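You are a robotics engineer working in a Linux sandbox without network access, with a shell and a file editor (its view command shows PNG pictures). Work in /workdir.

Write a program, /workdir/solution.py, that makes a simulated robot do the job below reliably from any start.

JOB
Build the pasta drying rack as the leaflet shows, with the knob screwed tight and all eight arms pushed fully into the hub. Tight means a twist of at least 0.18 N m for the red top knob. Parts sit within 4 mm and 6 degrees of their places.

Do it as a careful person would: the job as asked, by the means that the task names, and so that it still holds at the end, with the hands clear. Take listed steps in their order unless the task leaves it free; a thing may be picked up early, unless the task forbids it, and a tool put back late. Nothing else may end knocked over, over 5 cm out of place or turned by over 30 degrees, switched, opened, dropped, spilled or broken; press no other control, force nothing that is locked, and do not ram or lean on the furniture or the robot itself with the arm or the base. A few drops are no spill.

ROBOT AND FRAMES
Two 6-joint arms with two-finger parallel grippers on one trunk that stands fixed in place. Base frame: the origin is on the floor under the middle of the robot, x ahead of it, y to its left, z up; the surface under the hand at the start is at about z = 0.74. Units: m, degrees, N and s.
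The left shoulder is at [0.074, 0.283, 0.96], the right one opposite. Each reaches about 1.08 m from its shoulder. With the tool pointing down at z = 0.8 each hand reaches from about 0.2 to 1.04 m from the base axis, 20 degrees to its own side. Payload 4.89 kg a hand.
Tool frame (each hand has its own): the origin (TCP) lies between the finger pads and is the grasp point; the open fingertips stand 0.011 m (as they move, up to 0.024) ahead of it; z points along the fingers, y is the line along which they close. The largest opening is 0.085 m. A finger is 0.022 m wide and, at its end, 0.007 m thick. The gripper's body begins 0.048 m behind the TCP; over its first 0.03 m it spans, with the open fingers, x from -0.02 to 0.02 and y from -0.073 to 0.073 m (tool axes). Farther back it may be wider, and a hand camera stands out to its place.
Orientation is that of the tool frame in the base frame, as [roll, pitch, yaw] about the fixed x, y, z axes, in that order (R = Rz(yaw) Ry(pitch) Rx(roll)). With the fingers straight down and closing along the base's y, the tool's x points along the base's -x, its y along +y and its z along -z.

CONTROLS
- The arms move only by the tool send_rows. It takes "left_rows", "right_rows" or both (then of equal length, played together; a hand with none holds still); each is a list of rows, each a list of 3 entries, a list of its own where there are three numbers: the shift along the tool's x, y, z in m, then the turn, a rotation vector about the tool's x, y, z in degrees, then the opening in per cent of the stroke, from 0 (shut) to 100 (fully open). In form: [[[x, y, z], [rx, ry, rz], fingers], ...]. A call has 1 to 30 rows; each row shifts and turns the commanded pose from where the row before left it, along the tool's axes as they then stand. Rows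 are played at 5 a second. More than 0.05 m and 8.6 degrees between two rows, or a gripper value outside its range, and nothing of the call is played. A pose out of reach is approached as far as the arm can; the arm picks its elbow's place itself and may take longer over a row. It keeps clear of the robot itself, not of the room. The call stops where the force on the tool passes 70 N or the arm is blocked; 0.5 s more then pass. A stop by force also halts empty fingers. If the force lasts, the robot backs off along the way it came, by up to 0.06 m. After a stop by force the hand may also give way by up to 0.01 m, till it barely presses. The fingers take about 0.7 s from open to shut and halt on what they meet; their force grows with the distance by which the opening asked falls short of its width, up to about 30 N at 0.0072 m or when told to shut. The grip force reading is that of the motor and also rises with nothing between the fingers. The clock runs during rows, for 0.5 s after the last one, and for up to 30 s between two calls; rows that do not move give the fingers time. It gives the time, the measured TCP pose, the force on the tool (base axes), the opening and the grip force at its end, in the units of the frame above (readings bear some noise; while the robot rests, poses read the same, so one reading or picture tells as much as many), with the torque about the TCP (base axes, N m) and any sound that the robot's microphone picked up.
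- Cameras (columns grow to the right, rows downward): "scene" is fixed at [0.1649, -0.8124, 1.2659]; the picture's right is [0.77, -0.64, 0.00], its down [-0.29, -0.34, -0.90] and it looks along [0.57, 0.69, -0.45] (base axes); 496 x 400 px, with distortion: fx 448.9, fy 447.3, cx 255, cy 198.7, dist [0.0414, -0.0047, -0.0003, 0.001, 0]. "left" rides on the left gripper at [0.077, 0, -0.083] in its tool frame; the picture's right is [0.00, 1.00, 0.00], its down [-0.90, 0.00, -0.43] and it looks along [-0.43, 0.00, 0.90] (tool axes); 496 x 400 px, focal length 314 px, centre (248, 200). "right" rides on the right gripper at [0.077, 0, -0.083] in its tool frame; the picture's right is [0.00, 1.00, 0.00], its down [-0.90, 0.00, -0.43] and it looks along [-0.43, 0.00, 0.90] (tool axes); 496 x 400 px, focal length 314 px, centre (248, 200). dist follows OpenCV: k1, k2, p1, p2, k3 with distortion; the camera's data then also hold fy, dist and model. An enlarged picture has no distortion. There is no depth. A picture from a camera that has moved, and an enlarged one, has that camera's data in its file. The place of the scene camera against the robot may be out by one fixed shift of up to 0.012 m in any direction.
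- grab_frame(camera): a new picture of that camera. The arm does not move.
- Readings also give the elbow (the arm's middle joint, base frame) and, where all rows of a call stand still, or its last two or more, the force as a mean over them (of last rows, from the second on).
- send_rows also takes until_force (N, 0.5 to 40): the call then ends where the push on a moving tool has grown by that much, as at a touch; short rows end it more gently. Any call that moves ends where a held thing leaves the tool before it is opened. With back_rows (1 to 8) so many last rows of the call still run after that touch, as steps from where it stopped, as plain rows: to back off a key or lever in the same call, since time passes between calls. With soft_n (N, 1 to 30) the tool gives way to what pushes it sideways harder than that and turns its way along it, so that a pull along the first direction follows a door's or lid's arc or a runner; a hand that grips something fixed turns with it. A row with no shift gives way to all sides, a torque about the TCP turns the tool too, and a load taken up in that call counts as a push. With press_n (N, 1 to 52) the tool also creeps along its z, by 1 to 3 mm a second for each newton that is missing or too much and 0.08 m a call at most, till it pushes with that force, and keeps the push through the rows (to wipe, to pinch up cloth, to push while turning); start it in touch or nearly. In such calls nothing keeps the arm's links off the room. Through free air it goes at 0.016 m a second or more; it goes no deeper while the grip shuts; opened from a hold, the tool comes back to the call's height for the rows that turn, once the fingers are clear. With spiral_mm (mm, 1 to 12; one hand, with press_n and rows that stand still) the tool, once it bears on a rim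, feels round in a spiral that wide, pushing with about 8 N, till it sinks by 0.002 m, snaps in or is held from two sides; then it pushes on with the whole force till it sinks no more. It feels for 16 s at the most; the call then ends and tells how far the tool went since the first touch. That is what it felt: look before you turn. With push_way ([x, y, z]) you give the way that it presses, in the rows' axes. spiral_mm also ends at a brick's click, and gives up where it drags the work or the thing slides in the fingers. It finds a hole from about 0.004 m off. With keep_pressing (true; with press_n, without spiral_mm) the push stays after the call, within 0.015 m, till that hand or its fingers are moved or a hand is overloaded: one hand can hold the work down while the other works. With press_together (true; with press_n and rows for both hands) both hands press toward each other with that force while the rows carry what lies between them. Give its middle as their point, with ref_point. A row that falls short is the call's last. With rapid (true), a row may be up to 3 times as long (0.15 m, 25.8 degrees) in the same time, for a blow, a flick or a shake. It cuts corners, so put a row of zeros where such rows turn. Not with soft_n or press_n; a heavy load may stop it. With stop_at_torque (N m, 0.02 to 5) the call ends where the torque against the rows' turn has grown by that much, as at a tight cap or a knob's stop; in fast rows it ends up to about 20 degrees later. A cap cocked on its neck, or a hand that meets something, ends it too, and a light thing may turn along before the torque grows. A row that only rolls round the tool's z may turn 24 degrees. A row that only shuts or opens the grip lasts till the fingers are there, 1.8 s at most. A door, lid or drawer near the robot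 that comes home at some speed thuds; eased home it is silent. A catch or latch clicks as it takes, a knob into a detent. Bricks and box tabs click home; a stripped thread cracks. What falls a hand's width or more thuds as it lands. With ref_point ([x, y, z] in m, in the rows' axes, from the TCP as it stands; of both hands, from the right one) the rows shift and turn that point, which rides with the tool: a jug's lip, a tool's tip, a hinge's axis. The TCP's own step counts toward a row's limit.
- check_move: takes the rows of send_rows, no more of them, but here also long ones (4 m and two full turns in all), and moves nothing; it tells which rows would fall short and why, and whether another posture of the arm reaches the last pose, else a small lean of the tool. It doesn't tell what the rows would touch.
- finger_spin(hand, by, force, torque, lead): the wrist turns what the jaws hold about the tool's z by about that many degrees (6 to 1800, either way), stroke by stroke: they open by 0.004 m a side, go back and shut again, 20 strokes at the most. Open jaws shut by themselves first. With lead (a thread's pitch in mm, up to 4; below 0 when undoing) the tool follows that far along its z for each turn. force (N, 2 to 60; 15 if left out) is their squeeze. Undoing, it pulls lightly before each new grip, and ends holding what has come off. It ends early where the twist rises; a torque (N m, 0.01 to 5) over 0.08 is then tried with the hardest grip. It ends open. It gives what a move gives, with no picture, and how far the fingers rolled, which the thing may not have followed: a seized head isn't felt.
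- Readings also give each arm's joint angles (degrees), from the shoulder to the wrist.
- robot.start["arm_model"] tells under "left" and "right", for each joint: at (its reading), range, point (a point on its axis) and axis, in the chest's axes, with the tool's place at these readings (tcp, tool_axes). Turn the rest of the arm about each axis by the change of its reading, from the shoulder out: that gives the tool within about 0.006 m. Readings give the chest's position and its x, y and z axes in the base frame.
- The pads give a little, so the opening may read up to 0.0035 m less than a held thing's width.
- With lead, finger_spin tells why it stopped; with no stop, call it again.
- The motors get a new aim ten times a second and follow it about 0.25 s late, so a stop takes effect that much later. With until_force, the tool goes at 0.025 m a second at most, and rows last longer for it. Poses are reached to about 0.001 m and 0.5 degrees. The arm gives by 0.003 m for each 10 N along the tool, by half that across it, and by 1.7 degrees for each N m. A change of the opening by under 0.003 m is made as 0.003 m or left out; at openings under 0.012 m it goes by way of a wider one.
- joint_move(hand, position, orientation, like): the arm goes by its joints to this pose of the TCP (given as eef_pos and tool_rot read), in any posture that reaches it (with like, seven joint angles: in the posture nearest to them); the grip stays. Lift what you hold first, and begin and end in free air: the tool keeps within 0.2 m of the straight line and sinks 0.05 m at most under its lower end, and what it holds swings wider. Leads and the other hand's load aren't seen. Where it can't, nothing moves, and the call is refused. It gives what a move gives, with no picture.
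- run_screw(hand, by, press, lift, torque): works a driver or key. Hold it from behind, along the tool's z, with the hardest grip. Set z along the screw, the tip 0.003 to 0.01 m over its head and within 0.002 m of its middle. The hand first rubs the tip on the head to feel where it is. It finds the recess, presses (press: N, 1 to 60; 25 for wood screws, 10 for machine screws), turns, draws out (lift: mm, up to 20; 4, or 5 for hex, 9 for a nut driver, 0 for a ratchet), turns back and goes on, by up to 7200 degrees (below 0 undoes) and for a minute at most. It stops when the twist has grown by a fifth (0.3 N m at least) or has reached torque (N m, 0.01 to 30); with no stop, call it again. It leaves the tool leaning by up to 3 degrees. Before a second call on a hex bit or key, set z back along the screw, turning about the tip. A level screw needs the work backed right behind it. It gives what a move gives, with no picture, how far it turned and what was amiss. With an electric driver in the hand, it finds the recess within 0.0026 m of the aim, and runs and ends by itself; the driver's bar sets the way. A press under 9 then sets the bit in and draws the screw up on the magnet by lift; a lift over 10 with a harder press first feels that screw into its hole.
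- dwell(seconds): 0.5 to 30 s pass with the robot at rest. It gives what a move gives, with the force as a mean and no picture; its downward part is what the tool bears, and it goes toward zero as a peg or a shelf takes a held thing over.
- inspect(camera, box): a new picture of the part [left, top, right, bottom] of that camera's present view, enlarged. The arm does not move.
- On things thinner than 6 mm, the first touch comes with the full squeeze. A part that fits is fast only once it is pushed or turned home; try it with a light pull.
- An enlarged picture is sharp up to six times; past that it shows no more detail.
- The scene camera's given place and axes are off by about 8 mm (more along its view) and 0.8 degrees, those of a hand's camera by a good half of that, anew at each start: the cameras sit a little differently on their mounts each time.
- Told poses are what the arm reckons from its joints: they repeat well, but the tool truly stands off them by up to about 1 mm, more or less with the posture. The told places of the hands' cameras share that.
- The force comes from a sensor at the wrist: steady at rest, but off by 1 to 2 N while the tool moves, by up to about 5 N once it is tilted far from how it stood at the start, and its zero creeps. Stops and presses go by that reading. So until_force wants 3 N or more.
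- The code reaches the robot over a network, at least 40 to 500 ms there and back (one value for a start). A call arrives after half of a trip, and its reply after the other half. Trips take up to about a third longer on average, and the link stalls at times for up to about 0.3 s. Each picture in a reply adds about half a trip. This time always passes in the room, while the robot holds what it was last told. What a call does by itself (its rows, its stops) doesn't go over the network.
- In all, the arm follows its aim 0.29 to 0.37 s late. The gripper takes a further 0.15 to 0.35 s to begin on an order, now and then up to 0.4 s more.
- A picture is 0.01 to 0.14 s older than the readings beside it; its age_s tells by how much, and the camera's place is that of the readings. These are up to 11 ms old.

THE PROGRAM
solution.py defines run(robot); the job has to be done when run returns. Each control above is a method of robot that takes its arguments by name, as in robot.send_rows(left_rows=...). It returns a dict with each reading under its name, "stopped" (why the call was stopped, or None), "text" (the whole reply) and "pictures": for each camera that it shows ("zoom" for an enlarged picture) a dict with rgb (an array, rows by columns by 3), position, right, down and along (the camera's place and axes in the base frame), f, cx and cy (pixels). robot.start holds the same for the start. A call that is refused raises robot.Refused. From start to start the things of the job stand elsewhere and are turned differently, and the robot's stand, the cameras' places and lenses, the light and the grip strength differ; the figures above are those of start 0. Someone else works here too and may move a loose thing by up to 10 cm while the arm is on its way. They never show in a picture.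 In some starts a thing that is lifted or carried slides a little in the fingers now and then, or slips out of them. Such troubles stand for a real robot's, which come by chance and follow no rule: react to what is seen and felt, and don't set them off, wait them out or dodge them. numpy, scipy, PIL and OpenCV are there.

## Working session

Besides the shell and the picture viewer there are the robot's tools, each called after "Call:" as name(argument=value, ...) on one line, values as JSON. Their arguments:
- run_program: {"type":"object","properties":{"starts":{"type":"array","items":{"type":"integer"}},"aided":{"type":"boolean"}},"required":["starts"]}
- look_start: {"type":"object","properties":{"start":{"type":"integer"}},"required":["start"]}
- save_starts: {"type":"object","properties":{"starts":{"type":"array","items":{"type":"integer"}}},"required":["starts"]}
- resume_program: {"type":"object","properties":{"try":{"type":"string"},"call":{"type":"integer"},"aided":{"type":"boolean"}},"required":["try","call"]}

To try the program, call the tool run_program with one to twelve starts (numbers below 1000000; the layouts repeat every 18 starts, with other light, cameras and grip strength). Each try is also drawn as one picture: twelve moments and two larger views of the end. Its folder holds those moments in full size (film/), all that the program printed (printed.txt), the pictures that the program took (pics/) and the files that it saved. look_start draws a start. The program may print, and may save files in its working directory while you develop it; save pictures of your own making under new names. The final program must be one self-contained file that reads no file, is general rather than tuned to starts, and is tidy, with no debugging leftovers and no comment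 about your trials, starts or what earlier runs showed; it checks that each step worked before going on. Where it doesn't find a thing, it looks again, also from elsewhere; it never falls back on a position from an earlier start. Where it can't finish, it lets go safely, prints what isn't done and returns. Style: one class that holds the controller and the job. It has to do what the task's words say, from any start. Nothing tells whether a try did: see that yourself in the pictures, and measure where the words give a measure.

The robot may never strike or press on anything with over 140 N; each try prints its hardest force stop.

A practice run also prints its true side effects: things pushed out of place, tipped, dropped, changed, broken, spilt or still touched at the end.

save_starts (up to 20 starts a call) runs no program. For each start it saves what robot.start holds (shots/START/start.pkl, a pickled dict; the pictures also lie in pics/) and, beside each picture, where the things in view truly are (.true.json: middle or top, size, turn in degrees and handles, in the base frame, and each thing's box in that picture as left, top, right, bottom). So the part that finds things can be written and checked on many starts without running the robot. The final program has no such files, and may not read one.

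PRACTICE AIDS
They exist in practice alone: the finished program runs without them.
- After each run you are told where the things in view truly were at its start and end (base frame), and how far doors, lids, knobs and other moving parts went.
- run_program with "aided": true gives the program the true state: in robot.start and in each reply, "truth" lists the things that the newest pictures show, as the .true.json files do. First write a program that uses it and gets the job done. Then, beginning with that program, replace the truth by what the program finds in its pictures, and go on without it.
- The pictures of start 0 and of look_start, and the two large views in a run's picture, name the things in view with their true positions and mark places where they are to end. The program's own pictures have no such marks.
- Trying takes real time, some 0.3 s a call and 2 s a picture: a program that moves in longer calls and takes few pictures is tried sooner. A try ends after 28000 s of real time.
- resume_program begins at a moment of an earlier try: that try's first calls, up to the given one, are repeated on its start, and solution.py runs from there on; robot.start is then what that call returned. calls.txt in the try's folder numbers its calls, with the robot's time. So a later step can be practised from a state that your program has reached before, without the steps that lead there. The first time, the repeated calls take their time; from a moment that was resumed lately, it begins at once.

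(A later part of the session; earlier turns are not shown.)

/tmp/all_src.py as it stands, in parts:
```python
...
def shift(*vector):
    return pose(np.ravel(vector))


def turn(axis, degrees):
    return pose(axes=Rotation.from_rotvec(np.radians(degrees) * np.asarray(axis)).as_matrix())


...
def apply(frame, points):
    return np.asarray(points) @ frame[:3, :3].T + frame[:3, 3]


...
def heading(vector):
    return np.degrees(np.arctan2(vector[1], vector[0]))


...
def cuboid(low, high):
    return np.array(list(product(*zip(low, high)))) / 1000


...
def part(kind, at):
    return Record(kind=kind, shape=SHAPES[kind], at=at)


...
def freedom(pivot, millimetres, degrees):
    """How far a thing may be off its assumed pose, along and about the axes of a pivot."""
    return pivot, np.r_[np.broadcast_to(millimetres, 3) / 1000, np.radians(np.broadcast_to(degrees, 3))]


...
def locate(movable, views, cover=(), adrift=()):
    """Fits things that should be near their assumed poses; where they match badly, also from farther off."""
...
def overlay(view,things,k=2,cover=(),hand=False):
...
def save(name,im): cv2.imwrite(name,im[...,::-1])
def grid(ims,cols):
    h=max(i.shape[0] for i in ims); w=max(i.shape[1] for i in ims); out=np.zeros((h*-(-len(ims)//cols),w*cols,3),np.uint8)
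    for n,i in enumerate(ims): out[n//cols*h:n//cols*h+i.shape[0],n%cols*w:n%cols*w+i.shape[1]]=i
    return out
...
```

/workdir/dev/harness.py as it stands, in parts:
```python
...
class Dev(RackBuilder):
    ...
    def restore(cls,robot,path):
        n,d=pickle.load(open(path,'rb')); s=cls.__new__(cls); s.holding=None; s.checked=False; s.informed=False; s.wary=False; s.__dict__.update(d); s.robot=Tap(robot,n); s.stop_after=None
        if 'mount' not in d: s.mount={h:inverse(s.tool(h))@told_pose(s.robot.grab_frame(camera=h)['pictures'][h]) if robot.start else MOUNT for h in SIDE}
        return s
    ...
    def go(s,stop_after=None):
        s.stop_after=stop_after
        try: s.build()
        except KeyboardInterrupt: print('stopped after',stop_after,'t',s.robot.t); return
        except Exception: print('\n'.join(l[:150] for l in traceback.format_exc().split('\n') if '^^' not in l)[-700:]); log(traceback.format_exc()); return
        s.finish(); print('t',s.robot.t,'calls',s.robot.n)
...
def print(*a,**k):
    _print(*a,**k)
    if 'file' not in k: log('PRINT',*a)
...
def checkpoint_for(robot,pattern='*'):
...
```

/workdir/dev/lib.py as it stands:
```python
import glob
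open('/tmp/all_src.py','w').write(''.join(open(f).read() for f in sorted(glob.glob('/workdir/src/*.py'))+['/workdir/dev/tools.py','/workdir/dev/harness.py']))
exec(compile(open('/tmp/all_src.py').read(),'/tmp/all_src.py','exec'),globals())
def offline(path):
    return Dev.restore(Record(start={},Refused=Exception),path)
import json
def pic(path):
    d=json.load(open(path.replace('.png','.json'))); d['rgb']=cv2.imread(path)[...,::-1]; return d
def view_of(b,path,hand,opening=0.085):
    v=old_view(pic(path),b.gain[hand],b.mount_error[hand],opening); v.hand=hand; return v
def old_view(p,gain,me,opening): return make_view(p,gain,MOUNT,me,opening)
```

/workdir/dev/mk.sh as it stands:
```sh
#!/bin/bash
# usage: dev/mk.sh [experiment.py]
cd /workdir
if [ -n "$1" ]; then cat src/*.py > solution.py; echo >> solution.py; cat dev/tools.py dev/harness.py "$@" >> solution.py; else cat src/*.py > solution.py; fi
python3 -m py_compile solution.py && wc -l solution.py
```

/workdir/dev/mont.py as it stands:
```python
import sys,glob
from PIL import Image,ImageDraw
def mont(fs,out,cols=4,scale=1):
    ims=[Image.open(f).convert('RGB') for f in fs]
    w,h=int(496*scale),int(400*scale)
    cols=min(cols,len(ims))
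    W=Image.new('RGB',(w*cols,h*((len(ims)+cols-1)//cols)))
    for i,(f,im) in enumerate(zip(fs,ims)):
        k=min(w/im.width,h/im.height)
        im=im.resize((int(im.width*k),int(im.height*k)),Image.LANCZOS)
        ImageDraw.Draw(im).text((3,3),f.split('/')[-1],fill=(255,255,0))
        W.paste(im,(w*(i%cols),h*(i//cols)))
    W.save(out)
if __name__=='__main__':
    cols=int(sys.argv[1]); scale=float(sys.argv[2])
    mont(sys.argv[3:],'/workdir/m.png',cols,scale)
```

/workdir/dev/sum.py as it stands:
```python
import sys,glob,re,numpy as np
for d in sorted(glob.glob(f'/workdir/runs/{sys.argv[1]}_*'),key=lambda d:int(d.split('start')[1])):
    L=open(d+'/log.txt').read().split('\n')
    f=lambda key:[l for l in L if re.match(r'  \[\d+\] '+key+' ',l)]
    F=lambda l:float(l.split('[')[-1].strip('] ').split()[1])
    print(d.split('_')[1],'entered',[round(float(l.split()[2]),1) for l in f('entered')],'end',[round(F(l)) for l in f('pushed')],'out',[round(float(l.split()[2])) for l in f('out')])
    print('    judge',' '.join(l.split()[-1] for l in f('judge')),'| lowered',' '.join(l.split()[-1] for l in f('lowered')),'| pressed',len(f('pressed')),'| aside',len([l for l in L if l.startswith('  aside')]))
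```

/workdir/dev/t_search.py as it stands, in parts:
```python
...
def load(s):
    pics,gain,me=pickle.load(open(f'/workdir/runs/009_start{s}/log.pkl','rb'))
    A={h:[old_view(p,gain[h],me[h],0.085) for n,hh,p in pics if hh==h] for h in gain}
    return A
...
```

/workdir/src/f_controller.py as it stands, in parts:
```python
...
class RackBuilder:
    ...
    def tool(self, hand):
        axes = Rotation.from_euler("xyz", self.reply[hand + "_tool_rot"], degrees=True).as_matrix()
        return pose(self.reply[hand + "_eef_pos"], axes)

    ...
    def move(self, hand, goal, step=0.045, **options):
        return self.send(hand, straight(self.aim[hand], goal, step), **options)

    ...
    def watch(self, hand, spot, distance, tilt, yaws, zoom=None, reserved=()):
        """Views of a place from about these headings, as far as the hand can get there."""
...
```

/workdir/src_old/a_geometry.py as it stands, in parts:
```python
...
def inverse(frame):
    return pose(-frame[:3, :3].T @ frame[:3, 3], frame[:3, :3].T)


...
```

```bash
cd /workdir && python3 dev/sum.py 047 | cut -c1-330; echo; grep -v "look \|\] t=" runs/047_start67/log.txt | tail -22 | cut -c1-150;  grep -v "look \|\] t=" runs/047_start68/log.txt | tail -22 | cut -c1-150
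```

```text
start62 entered [13.6, 14.0, 13.2, 13.8, 12.6, 14.2, 13.4, 13.5] end [19, 16, 17, 20, 20, 21, 21, 18] out [0, 0, 0, -1, 0, 12, -1, 0]
    judge -0.0 0.8 -0.5 0.4 -0.1 0.2 0.7 -0.2 0.5 0.4 12.8 0.8 -0.0 0.5 1.2 -0.2 0.3 0.2 0.4 -0.6 -0.6 1.0 | lowered -0.4 1.2 0.3 24.8 0.9 0.9 0.2 | pressed 3 | aside 5
start63 entered [14.0, 13.3, 13.4, 13.6, 13.8, 14.0, 13.5, 13.4] end [22, 19, 19, 19, 17, 20, 22, 21] out [13, 0, -1, 0, 0, 0, 12, 3]
    judge 0.1 0.6 -0.3 0.2 -0.0 13.0 2.0 0.6 0.0 0.3 -0.2 0.2 -0.5 12.4 0.6 2.2 0.0 0.9 0.1 1.2 -1.1 0.6 0.4 -0.3 0.6 | lowered -0.4 27.2 27.1 26.8 26.7 27.2 27.1 27.0 26.8 27.0 26.9 27.1 27.0 26.9 26.8 27.3 1.0 1.0 0.3 -0.5 0.3 | pressed 10 | aside 6
start64 entered [12.7, 13.5, 13.6, 14.0, 13.0, 13.8, 12.8, 13.7] end [18, 18, 17, 18, 20, 18, 20, 19] out [-1, -1, -1, -1, -1, -1, -1, -1]
    judge 0.2 0.7 -0.2 0.3 0.2 -0.1 0.6 0.3 0.6 0.2 0.9 0.3 0.5 0.4 -0.5 -0.0 -0.4 0.2 -0.5 -1.3 -0.5 | lowered 0.2 27.3 27.4 27.3 27.1 27.2 27.3 27.2 27.2 27.1 27.0 27.1 27.1 27.1 27.0 27.5 13.7 13.7 1.2 1.2 0.0 25.1 3.3 3.3 0.5 0.5 5.7 5.7 -0.0 | pressed 0 | aside 5
start65 entered [13.3, 12.6, 15.5, 17.0, 16.8, 14.2, 12.8, 14.1, 12.7, 14.4, 12.5] end [18, 15, 17, 19, 13, 19, 17, 20] out [-1, -2, -1, -1, -1, -1, 3, -1]
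    judge 0.1 0.9 -0.6 0.4 0.0 0.3 -0.2 0.6 -0.5 0.3 -0.6 4.3 0.9 -0.6 0.8 -0.3 1.2 0.5 0.8 -0.1 -1.2 0.3 | lowered 0.2 27.9 27.8 28.0 27.7 27.7 27.6 27.6 27.5 27.4 27.4 25.5 13.0 13.0 1.0 1.0 0.6 0.8 0.8 | pressed 2 | aside 3
start66 entered [13.8, 13.0, 13.6, 13.1, 13.9, 13.2, 13.8, 12.8] end [16, 18, 14, 18, 18, 19, 19, 18] out [0, 0, 0, -1, 0, 0, -1, 0]
    judge 0.1 0.7 -0.2 0.2 -0.1 0.4 -0.4 0.3 -0.4 0.4 -0.3 0.1 -0.4 1.0 -0.2 0.7 0.2 0.5 -0.4 -0.0 0.7 | lowered 12.7 -0.4 -0.4 25.1 1.1 1.1 0.3 0.4 0.1 | pressed 0 | aside 4
start67 entered [13.6, 15.9, 13.9, 12.7, 14.1, 13.0, 13.9, 13.5, 14.1] end [21, 18, 19, 20, 20, 18, 22, 20] out [-1, -1, -1, 0, -1, -1, 0, -1]
    judge 0.2 0.6 0.4 0.1 0.1 0.6 0.3 -0.3 0.6 -0.5 0.3 0.0 0.3 1.3 -0.1 1.3 0.0 0.9 0.5 0.2 0.9 | lowered 0.2 24.8 17.2 17.2 0.9 0.9 0.8 -0.2 0.2 | pressed 0 | aside 3
start68 entered [12.2, 13.9, 13.3, 13.5, 12.8, 13.1, 12.6, 13.6] end [17, 16, 19, 18, 18, 21, 16, 17] out [0, 0, 3, 0, 0, 0, 0, 13]
    judge 0.1 -0.0 -0.2 0.1 -0.1 0.3 0.9 5.1 0.6 0.3 -0.1 0.4 -0.0 12.9 1.6 1.2 -0.5 0.5 -0.4 0.2 -0.0 -0.5 1.4 | lowered 1.5 24.6 0.5 0.5 0.3 -0.0 0.3 | pressed 7 | aside 4
start69 entered [13.5, 14.1, 12.6, 13.9, 12.9, 14.3, 12.6, 14.1] end [19, 21, 19, 19, 21, 19, 20, 17] out [0, 1, 1, 0, 0, 0, 0, 0]
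    judge 0.0 0.5 0.3 0.2 0.3 -0.5 0.6 -0.0 0.3 -0.8 -0.2 -0.3 0.3 -0.2 0.0 0.2 0.5 -0.2 -1.5 -2.0 1.0 | lowered -0.1 0.2 0.9 0.1 0.8 | pressed 0 | aside 4
start70 entered [13.7, 13.6, 12.7, 14.0, 12.9, 13.9, 12.6, 13.9] end [19, 18, 17, 13, 16, 18, 19, 18] out [3, 13, 1, 1, 1, 0, 0, 5]
    judge -0.0 0.6 0.0 0.2 0.0 2.8 0.4 13.2 2.0 0.1 -0.5 -0.0 0.3 -0.1 0.4 0.8 0.2 0.4 -0.5 -0.7 0.7 -0.1 6.0 0.2 | lowered 12.1 -0.3 -0.3 28.5 28.5 28.6 28.5 28.4 28.3 28.3 28.3 28.4 28.4 29.2 29.2 28.4 28.3 28.3 28.3 28.1 28.0 28.2 28.1 28.0 27.9 27.9 28.0 27.8 27.8 28.1 27.9 28.4 28.3 28.4 28.3 28.5 28.4 28.2 28.2 28.3 28.3 2
start71 entered [13.7, 13.2, 14.0, 13.1, 14.1, 12.9, 13.5, 12.9] end [15, 20, 20, 17, 16, 20, 16, 19] out [4, 0, -1, 1, -1, -1, -1, -1]
    judge -0.3 0.2 -0.1 0.1 0.3 4.4 0.9 -0.5 -0.0 1.8 0.4 0.8 -0.4 0.1 -0.2 0.1 0.1 0.3 -0.2 1.1 0.2 -1.1 1.3 | lowered -0.4 1.4 -0.2 25.1 25.1 25.2 25.2 0.1 0.1 | pressed 3 | aside 2

CHECKPOINT 463 call 463 t 1077.3
  [471] rack right rack:0.75/1569
  [471] seated right ball:0.93/30
  [471] judge  arm:0.00/0 err[ 0.   0.8 -1.8] 1.3
  [471] seated right ball:0.70/20
  [471] judge  arm:0.00/0 err[ 1.4 -0.2 -0.6] -0.1
  [471] seated right ball:0.89/35
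  [471] judge  arm:0.00/0 err[ 0.3 -0.3 -1.4] 1.3
  [471] seated right ball:0.82/17
  [471] judge  arm:0.00/0 err[0.  1.8 0.4] 0.0
  [471] seated right ball:0.83/36
  [471] judge  arm:0.00/0 err[ 0.7 -0.3 -1.2] 0.9
  [471] seated right ball:0.80/30
  [471] judge  arm:0.00/0 err[ 0.7  0.4 -1.3] 0.5
  [471] seated right ball:0.79/29
  [471] judge  arm:0.00/0 err[-0.1 -0.2 -1. ] 0.2
  [471] seated right ball:0.82/33
  [471] judge  arm:0.00/0 err[ 0.7  0.7 -0.7] 0.9
CHECKPOINT 471 call 471 t 1094.0
  FREE HANDS
PRINT The rack is built.
PRINT t 1099.7 calls 472
  [559] stock left tray:0.56/589 block:0.97/106
  [563] rack right rack:0.73/1602
  [563] seated right ball:0.87/31
  [563] judge  arm:0.00/0 err[-0.4  0.2 -2. ] 1.2
  [563] seated right ball:0.75/20
  [563] judge  arm:0.00/0 err[ 1.4 -0.  -1.4] -0.5
  [563] seated right ball:0.89/38
  [563] judge  arm:0.00/0 err[ 0.6 -0.4 -2.2] 0.5
  [563] seated right ball:0.78/18
  [563] judge  arm:0.00/0 err[-0.4  0.8 -1. ] -0.4
  [563] seated right ball:0.78/37
  [563] judge  arm:0.00/0 err[ 0.4  0.2 -1.2] 0.2
  [563] seated right ball:0.73/30
  [563] judge  arm:0.00/0 err[-0.2  0.4 -1.5] -0.0
  [563] seated right ball:0.83/29
  [563] judge  arm:0.00/0 err[-0.7 -1.4 -1. ] -0.5
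  [563] seated right ball:0.82/33
  [563] judge  arm:0.00/0 err[ 0.3  0.7 -2.5] 1.4
CHECKPOINT 563 call 563 t 1227.0
  FREE HANDS
PRINT The rack is built.
PRINT t 1232.2 calls 564
```

View /workdir/runs/047_start68/film.png

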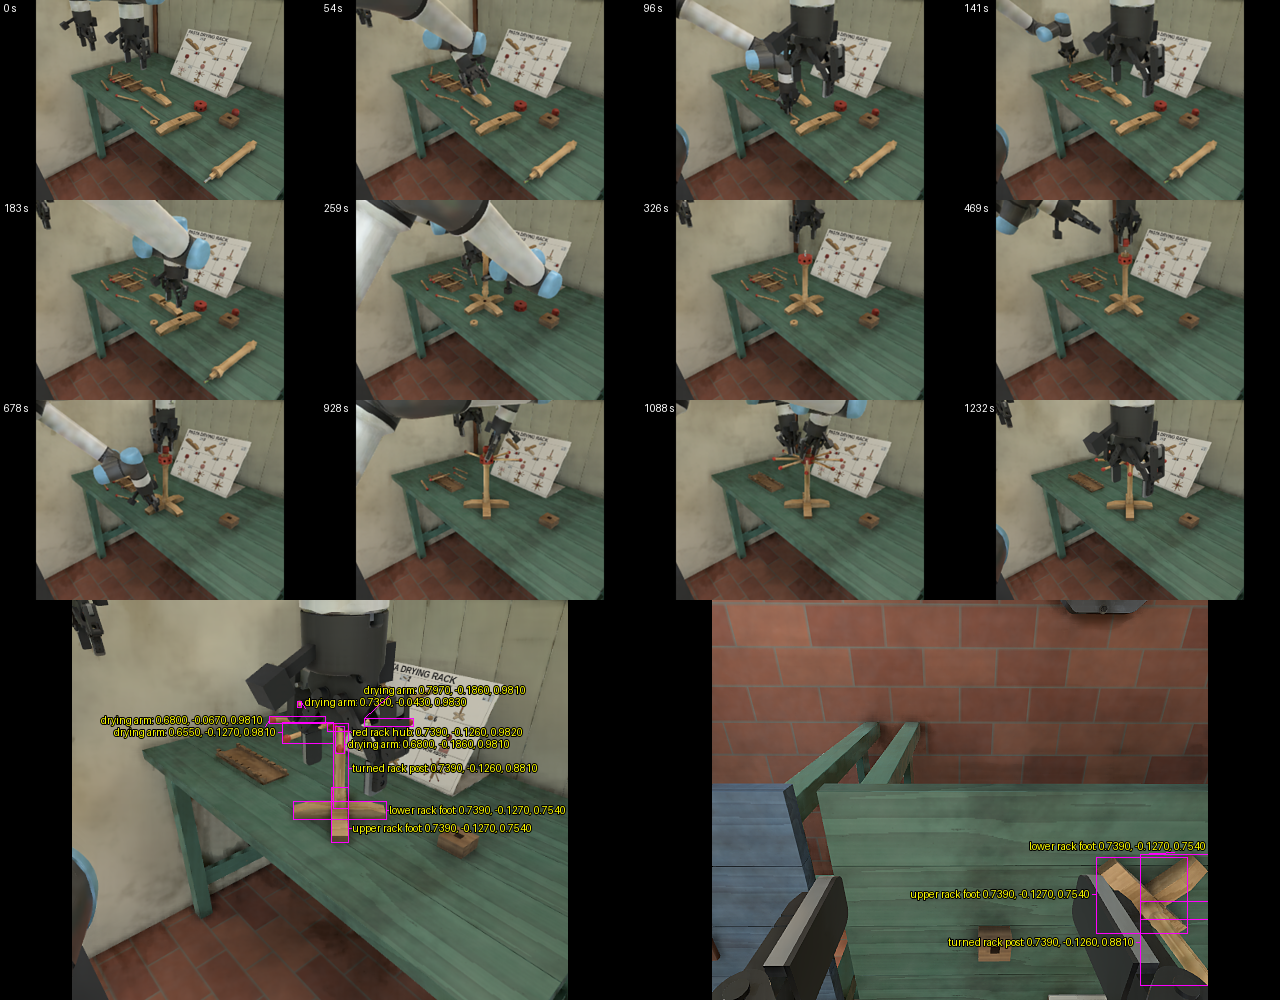

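```bash
cd /workdir && for s in 70 64 63 65; do echo == $s; awk '/done  fit the upper foot/,/done  fit the post/' runs/047_start$s/log.txt | grep  "measure right\|confirm\|PRINT\|judge" | cut -c1-150; done; awk '/done  fit the upper foot/,/done  fit the post/' runs/047_start64/log.txt | grep "until_force.: 5\|press_n" | cut -c1-90
```

```text
== 70
  [149] confirm right post:0.66/273 err[ -2.8 -25.1  -2.6]
  [152] confirm right post:0.70/287 err[ -3.1 -25.2  -3.1]
  [161] measure right upper foot:0.93/654 err[-0.9  0.9 -1.6] post:0.54/581 err[-1.2  0.6 28.5]
  [202] measure right upper foot:0.95/647 err[-0.7  0.7 -1.5] post:0.54/594 err[-1.1  0.5 27.7]
  [243] measure right upper foot:0.96/647 err[-0.8  0.5 -1.5] post:0.54/588 err[-1.   0.2 28.2]
PRINT Setback: the post does not go home.
  [303] confirm right post:0.95/260 err[-1.1  0.1 -3. ]
  [306] confirm right post:0.91/274 err[-1.1  0.  -2.4]
  [314] measure right upper foot:0.99/524 err[-0.5  0.2 -1. ] post:0.73/663 err[-0.8  0.4 -1.5]
  [322] measure right upper foot:1.00/415 err[-0.9  0.3 -1.4] post:0.67/479 err[-1.2  1.1 -1.2]
  [322] judge  post:0.67/479 err[-1.2  1.1 -1.2] 0.6
== 64
  [130] confirm right post:0.87/274 err[-0.5  0.3 -1.1]
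  [133] confirm right post:0.94/284 err[-0.7  0.3 -1.8]
  [141] measure right upper foot:0.96/614 err[ 0.2  0.8 -1.1] post:0.68/630 err[-0.1  1.2 -1. ]
  [182] measure right upper foot:0.96/654 err[ 0.7  0.7 -1.3] post:0.68/619 err[ 0.9  1.1 -1.4]
  [192] measure right upper foot:0.95/483 err[ 0.3  1.3 -1.3] post:0.69/427 err[ 0.   0.7 -1. ]
  [192] judge  post:0.69/427 err[ 0.   0.7 -1. ] 0.7
== 63
  [141] confirm right post:0.95/259 err[-0.2  0.1 -1.2]
  [144] confirm right post:0.93/274 err[ 0.1 -0.5 -1. ]
  [152] measure right upper foot:0.98/538 err[ 0.4 -0.5 -1.6] post:0.75/610 err[-0.1 -0.8 -2.3]
  [193] measure right upper foot:0.95/550 err[ 0.2 -0.4 -1.7] post:0.74/601 err[ 0.7 -1.  -1.8]
  [202] measure right upper foot:0.98/420 err[ 0.1  1.  -2.2] post:0.68/474 err[ 0.4  0.4 -2. ]
  [202] judge  post:0.68/474 err[ 0.4  0.4 -2. ] 0.6
== 65
  [103] confirm right post:0.19/274 err[-14.7  84.6  -0.6]
PRINT Setback: the post is not where it was.
  [119] confirm right post:0.94/258 err[ 1.1 -0.2 -2. ]
  [122] confirm right post:0.93/275 err[ 1.4 -0.1 -2. ]
  [130] measure right upper foot:0.95/528 err[ 1.4  0.  -1. ] post:0.68/638 err[ 1.4  0.8 -0.9]
  [136] measure right upper foot:0.93/525 err[ 1.5  0.1 -1.3] post:0.69/630 err[ 1.3  0.9 -2.1]
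  [171] measure right upper foot:0.98/412 err[ 2.2  0.4 -1.8] post:0.61/457 err[ 1.5  0.7 -1.2]
  [171] judge  post:0.61/457 err[ 1.5  0.7 -1.2] 0.9
    [145] t=321.4 R18 [ 659 -246  883] F [-1  1  2] o=24.8 {'until_force': 5} stopped in r
    [146] t=326.3 R20 [ 660 -246  883] F [-1  2  7] o=24.8 {'press_n': 6} 
    [150] t=331.4 R17 [ 660 -246  883] F [0 2 2] o=24.8 {'until_force': 5} stopped in row 
    [151] t=336.3 R20 [ 660 -246  882] F [-2  1  6] o=24.8 {'press_n': 6} 
    [155] t=341.4 R18 [ 658 -244  883] F [-1  2  1] o=24.8 {'until_force': 5} stopped in r
    [156] t=346.6 R20 [ 659 -245  883] F [0 1 5] o=24.8 {'press_n': 6} 
    [160] t=351.7 R18 [ 660 -247  883] F [-1  2  1] o=24.8 {'until_force': 5} stopped in r
    [161] t=356.6 R20 [ 659 -247  883] F [-1  0  6] o=24.8 {'press_n': 6} 
    [165] t=361.9 R18 [ 659 -245  882] F [0 1 1] o=24.8 {'until_force': 5} stopped in row 
    [166] t=366.8 R20 [ 659 -246  882] F [-1  3  6] o=24.8 {'press_n': 6} 
    [170] t=372.0 R18 [ 658 -247  882] F [0 1 2] o=24.8 {'until_force': 5} stopped in row 
    [171] t=376.9 R20 [ 658 -247  882] F [-1  2  5] o=24.8 {'press_n': 6} 
    [175] t=381.9 R18 [ 660 -247  882] F [0 2 1] o=24.8 {'until_force': 5} stopped in row 
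    [176] t=386.9 R20 [ 660 -247  882] F [-2  1  7] o=24.8 {'press_n': 6} 
    [186] t=402.2 R17 [ 660 -247  882] F [0 2 2] o=24.8 {'until_force': 5} stopped in row 
    [187] t=407.1 R20 [ 660 -247  868] F [0 2 0] o=24.8 {'press_n': 6} 
    [188] t=412.0 R20 [ 660 -248  856] F [-3  0 12] o=24.8 {'press_n': 10} 
```

```bash
cd /workdir && ls runs/047_start64/v141* runs/047_start64/v182*; python3 dev/mont.py 3 0.66 runs/047_start64/v141*measure.jpg runs/047_start64/v182*measure.jpg; grep -n "^ *14[4-6]\|^ *18[5-7]" runs/047_start64/calls.txt | cut -c1-200; grep CHECKPOINT runs/047_start64/log.txt runs/047_start63/log.txt runs/047_start65/log.txt | grep -v "call [3-9][0-9][0-9]"
```

```text
runs/047_start64/v141_1measure.jpg
runs/047_start64/v141_2measure.jpg
runs/047_start64/v141_3measure.jpg
runs/047_start64/v182_0measure.jpg
runs/047_start64/v182_1measure.jpg
runs/047_start64/v182_9measure.jpg
144:144 319.9 s send_rows
145:145 321.4 s send_rows
146:146 326.3 s send_rows
185:185 400.6 s send_rows
186:186 402.2 s send_rows
187:187 407.1 s send_rows
runs/047_start64/log.txt:CHECKPOINT stock call 26 t 74.0
runs/047_start64/log.txt:CHECKPOINT 106 call 106 t 245.2
runs/047_start64/log.txt:CHECKPOINT 127 call 127 t 281.5
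runs/047_start64/log.txt:CHECKPOINT 192 call 192 t 415.2
runs/047_start64/log.txt:CHECKPOINT 215 call 215 t 468.9
runs/047_start64/log.txt:CHECKPOINT 239 call 239 t 520.6
runs/047_start64/log.txt:CHECKPOINT 267 call 267 t 576.1
runs/047_start64/log.txt:CHECKPOINT 285 call 285 t 772.6
runs/047_start63/log.txt:CHECKPOINT stock call 26 t 59.5
runs/047_start63/log.txt:CHECKPOINT 117 call 117 t 247.2
runs/047_start63/log.txt:CHECKPOINT 138 call 138 t 281.3
runs/047_start63/log.txt:CHECKPOINT 202 call 202 t 392.0
runs/047_start63/log.txt:CHECKPOINT 225 call 225 t 433.6
runs/047_start63/log.txt:CHECKPOINT 247 call 247 t 471.7
runs/047_start63/log.txt:CHECKPOINT 269 call 269 t 509.7
runs/047_start63/log.txt:CHECKPOINT 288 call 288 t 709.3
runs/047_start65/log.txt:CHECKPOINT stock call 26 t 65.9
runs/047_start65/log.txt:CHECKPOINT 78 call 78 t 189.9
runs/047_start65/log.txt:CHECKPOINT 100 call 100 t 233.7
runs/047_start65/log.txt:CHECKPOINT 171 call 171 t 398.6
runs/047_start65/log.txt:CHECKPOINT 195 call 195 t 450.3
runs/047_start65/log.txt:CHECKPOINT 218 call 218 t 498.9
runs/047_start65/log.txt:CHECKPOINT 240 call 240 t 544.8
runs/047_start65/log.txt:CHECKPOINT 259 call 259 t 744.1
runs/047_start65/log.txt:CHECKPOINT 292 call 292 t 804.1
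```

View /workdir/m.png

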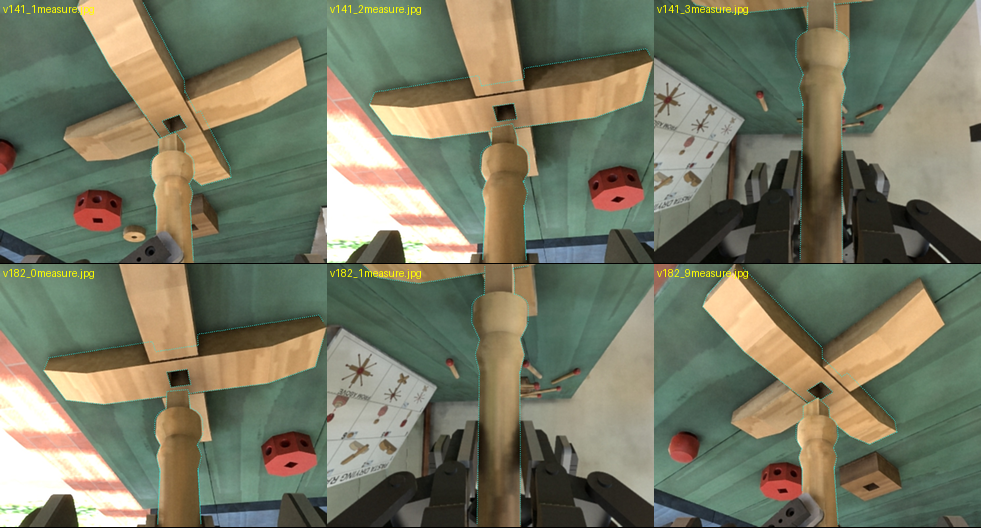

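```bash
cd /workdir && cat > dev/_x.py <<'EOF'
class Rol(Dev):
    def measure(s,base,views,other=None,slack=None,hand="right"):
        before=other.at.copy(); told=[v.at.copy() for v in views]; b0=base.at.copy()
        ok=super().measure(base,views,other,slack,hand)
        T={q['name']:q for q in s.robot.truth}
        w=lambda a:round((a+45)%90-45,1)
        y=T['turned rack post']['yaw']
        print('guess',w(heading(before[:3,0])-y),'fit',w(heading(other.at[:3,0])-y),'foot',w(heading(base.at[:3,0])-T['upper rack foot']['yaw']),T['turned rack post'])
        pickle.dump((views,told,before,b0,slack,T,other.at,base.at),open(f'views{s.robot.n}.pkl','wb'))
        return ok
    def lower_onto(s,step,seat):
        s.move('right',shift(0.05*Z)@s.aim['right'])
        spot=apply(s.rack@seat,0.075*Z); zoom=spot+cuboid((-40,)*3,(40,)*3)
        views=s.watch('left',spot,0.21,step.watch,(-100,-55,-10),zoom)
        pickle.dump((views,s.tool('right'),s.held['right'].at,s.robot.truth),open('high.pkl','wb'))
        raise KeyboardInterrupt
def run(robot):
    Rol.restore(robot,checkpoint_for(robot,'047*')).go()
EOF
dev/mk.sh dev/_x.py
```

```text
2124 solution.py
```

Call:
resume_program(try="047_start64", call=127, aided=true)

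```text
start 64: the program ran to its end; ended at 327 s after 21 calls; force stops 0; side effects: pr post is still touched; picture: runs/048_start64/film.png
truly, at the start (base frame, m): lower rack foot middle [0.77, 0.05, 0.754], turned -90.0 degrees; upper rack foot middle [0.645, -0.095, 0.754], turned -143.0 degrees; turned rack post middle [0.832, -0.371, 0.757], turned 97.0 degrees; red rack hub middle [0.854, -0.198, 0.754], turned -10.0 degrees; wooden collar middle [0.769, -0.126, 0.746], turned 100.0 degrees; drying arm middle [0.785, 0.511, 0.746], turned 152.0 degrees; drying arm middle [0.725, 0.43, 0.761], turned 180.0 degrees; drying arm middle [0.665, 0.147, 0.746], turned -79.0 degrees; drying arm middle [0.844, 0.103, 0.746], turned -107.0 degrees; drying arm middle [0.592, 0.225, 0.746], turned -113.0 degrees; drying arm middle [0.66, 0.368, 0.757], turned 176.0 degrees; drying arm middle [0.725, 0.27, 0.761], turned 180.0 degrees; drying arm middle [0.725, 0.238, 0.761], turned 180.0 degrees; red top knob middle [0.637, -0.42, 0.755], turned 143.0 degrees
truly, at the end (base frame, m): lower rack foot middle [0.663, -0.23, 0.754], turned -90.0 degrees; upper rack foot middle [0.663, -0.23, 0.754], turned 90.0 degrees; turned rack post middle [0.663, -0.228, 0.976], turned 180.0 degrees; red rack hub middle [0.772, -0.391, 0.754], turned -30.0 degrees; wooden collar middle [0.861, -0.391, 0.746], turned 80.0 degrees; drying arm middle [0.718, 0.112, 0.746], turned 92.0 degrees; drying arm middle [0.725, 0.43, 0.761], turned 180.0 degrees; drying arm middle [0.665, 0.147, 0.746], turned -79.0 degrees; drying arm middle [0.844, 0.103, 0.746], turned -107.0 degrees; drying arm middle [0.592, 0.225, 0.746], turned -113.0 degrees; drying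 arm middle [0.66, 0.368, 0.757], turned 176.0 degrees; drying arm middle [0.725, 0.27, 0.761], turned 180.0 degrees; drying arm middle [0.725, 0.238, 0.761], turned 180.0 degrees; red top knob middle [0.637, -0.42, 0.755], turned 143.0 degrees
guess 0.4 fit 4.9 foot 0.3 {'name': 'turned rack post', 'centre': [0.663, -0.228, 0.926], 'size': [0.034, 0.034, 0.279], 'yaw': 180.0, 'tilt': 2, 'foot_top_z': [0.786, 1.066]}
stopped after None t 326.2
```

Call:
resume_program(try="047_start63", call=138, aided=true)

```text
start 63: the program ran to its end; ended at 317 s after 21 calls; force stops 0; side effects: pr post is still touched; picture: runs/049_start63/film.png
truly, at the start (base frame, m): lower rack foot middle [0.897, -0.186, 0.754], turned -104.0 degrees; upper rack foot middle [0.645, -0.172, 0.754], turned 30.0 degrees; turned rack post middle [0.573, -0.504, 0.756], turned 23.0 degrees; red rack hub middle [0.773, -0.316, 0.754], turned -174.0 degrees; wooden collar middle [0.584, -0.435, 0.746], turned -14.0 degrees; drying arm middle [0.646, 0.425, 0.746], turned -64.0 degrees; drying arm middle [0.773, 0.398, 0.75], turned 35.0 degrees; drying arm middle [0.725, 0.298, 0.761], turned -180.0 degrees; drying arm middle [0.725, 0.266, 0.761], turned -180.0 degrees; drying arm middle [0.808, 0.019, 0.746], turned -117.0 degrees; drying arm middle [0.854, 0.149, 0.746], turned -9.0 degrees; drying arm middle [0.729, 0.086, 0.75], turned -104.0 degrees; drying arm middle [0.596, 0.145, 0.746], turned -71.0 degrees; red top knob middle [0.687, -0.471, 0.755], turned -22.0 degrees
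truly, at the end (base frame, m): lower rack foot middle [0.682, -0.139, 0.754], turned -104.0 degrees; upper rack foot middle [0.682, -0.139, 0.754], turned -104.0 degrees; turned rack post middle [0.681, -0.142, 0.973], turned 166.0 degrees; red rack hub middle [0.773, -0.316, 0.754], turned -174.0 degrees; wooden collar middle [0.584, -0.435, 0.746], turned -14.0 degrees; drying arm middle [0.646, 0.425, 0.746], turned -64.0 degrees; drying arm middle [0.878, 0.347, 0.746], turned -25.0 degrees; drying arm middle [0.725, 0.298, 0.761], turned -180.0 degrees; drying arm middle [0.725, 0.266, 0.761], turned -180.0 degrees; drying arm middle [0.825, 0.02, 0.746], turned 103.0 degrees; drying arm middle [0.844, 0.219, 0.746], turned 71.0 degrees; drying arm middle [0.665, 0.059, 0.746], turned 137.0 degrees; drying arm middle [0.899, 0.184, 0.746], turned -112.0 degrees; red top knob middle [0.687, -0.471, 0.755], turned -22.0 degrees
guess -0.3 fit 4.5 foot -0.2 {'name': 'turned rack post', 'centre': [0.681, -0.142, 0.924], 'size': [0.034, 0.034, 0.279], 'yaw': 166.0, 'tilt': 1, 'foot_top_z': [0.784, 1.063]}
stopped after None t 317.1
```

```bash
cd /workdir && cat > dev/t_roll.py <<'EOF'
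import sys,glob; sys.path.insert(0,'/workdir/dev')
from lib import *
w=lambda a:round(float((a+45)%90-45),1)
ims=[]
for run,ck in (('048_start64','047_start64/ck_127'),('049_start63','047_start63/ck_138')):
    b=offline(f'/workdir/runs/{ck}.pkl')
    views,tool,held,truth=pickle.load(open(f'/workdir/runs/{run}/high.pkl','rb'))
    y=[q for q in truth if 'post' in q['name']][0]['yaw']
    at=tool@held; at=at@turn(Z,-w(heading(at[:3,0])-y))
    print(run,'true roll in hand',heading((inverse(at)@tool)[:3,1]))
    for V in ([views[0]],[views[1]],[views[2]],views):
        out=[]
        for r in (0,8,-8,22.5,-22.5,45):
            p=part('post',at@turn(Z,r))
            locate([(p,freedom(p.at,(3,3,3),(1,1,10)))],V,b.built,V[1:])
            out.append(f'{w(heading(p.at[:3,0])-y)}:{p.match:.2f}')
        print('  ',len(V),out)
    for v in views: ims.append(overlay(v,[part('post',at)],1))
save('m.png',grid(ims,3))
EOF
python3 dev/t_roll.py
```

```text
048_start64 true roll in hand 81.9490682494465
   1 ['0.7:0.73', '1.2:0.74', '-5.8:0.79', '23.3:0.69', '-21.2:0.70', '-43.2:0.69']
   1 ['-1.0:0.87', '-0.7:0.87', '-1.3:0.87', '7.6:0.79', '-18.0:0.79', '44.7:0.72']
   1 ['0.1:0.79', '0.3:0.79', '-0.0:0.78', '15.5:0.72', '-0.9:0.80', '40.7:0.73']
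   3 ['-0.2:0.80', '-0.1:0.80', '-0.3:0.80', '-0.0:0.80', '-0.4:0.80', '44.8:0.70']
049_start63 true roll in hand 78.50361590415096
   1 ['-0.9:0.74', '0.8:0.76', '-2.5:0.74', '18.3:0.69', '-18.8:0.67', '44.1:0.66']
   1 ['-1.1:0.84', '-0.8:0.84', '-1.3:0.84', '8.5:0.81', '-15.8:0.80', '-42.0:0.67']
   1 ['0.0:0.86', '1.1:0.85', '-0.1:0.86', '19.2:0.79', '-0.5:0.86', '42.3:0.73']
   3 ['-0.7:0.81', '-0.5:0.81', '-0.6:0.81', '0.7:0.81', '-0.7:0.81', '44.2:0.70']
```

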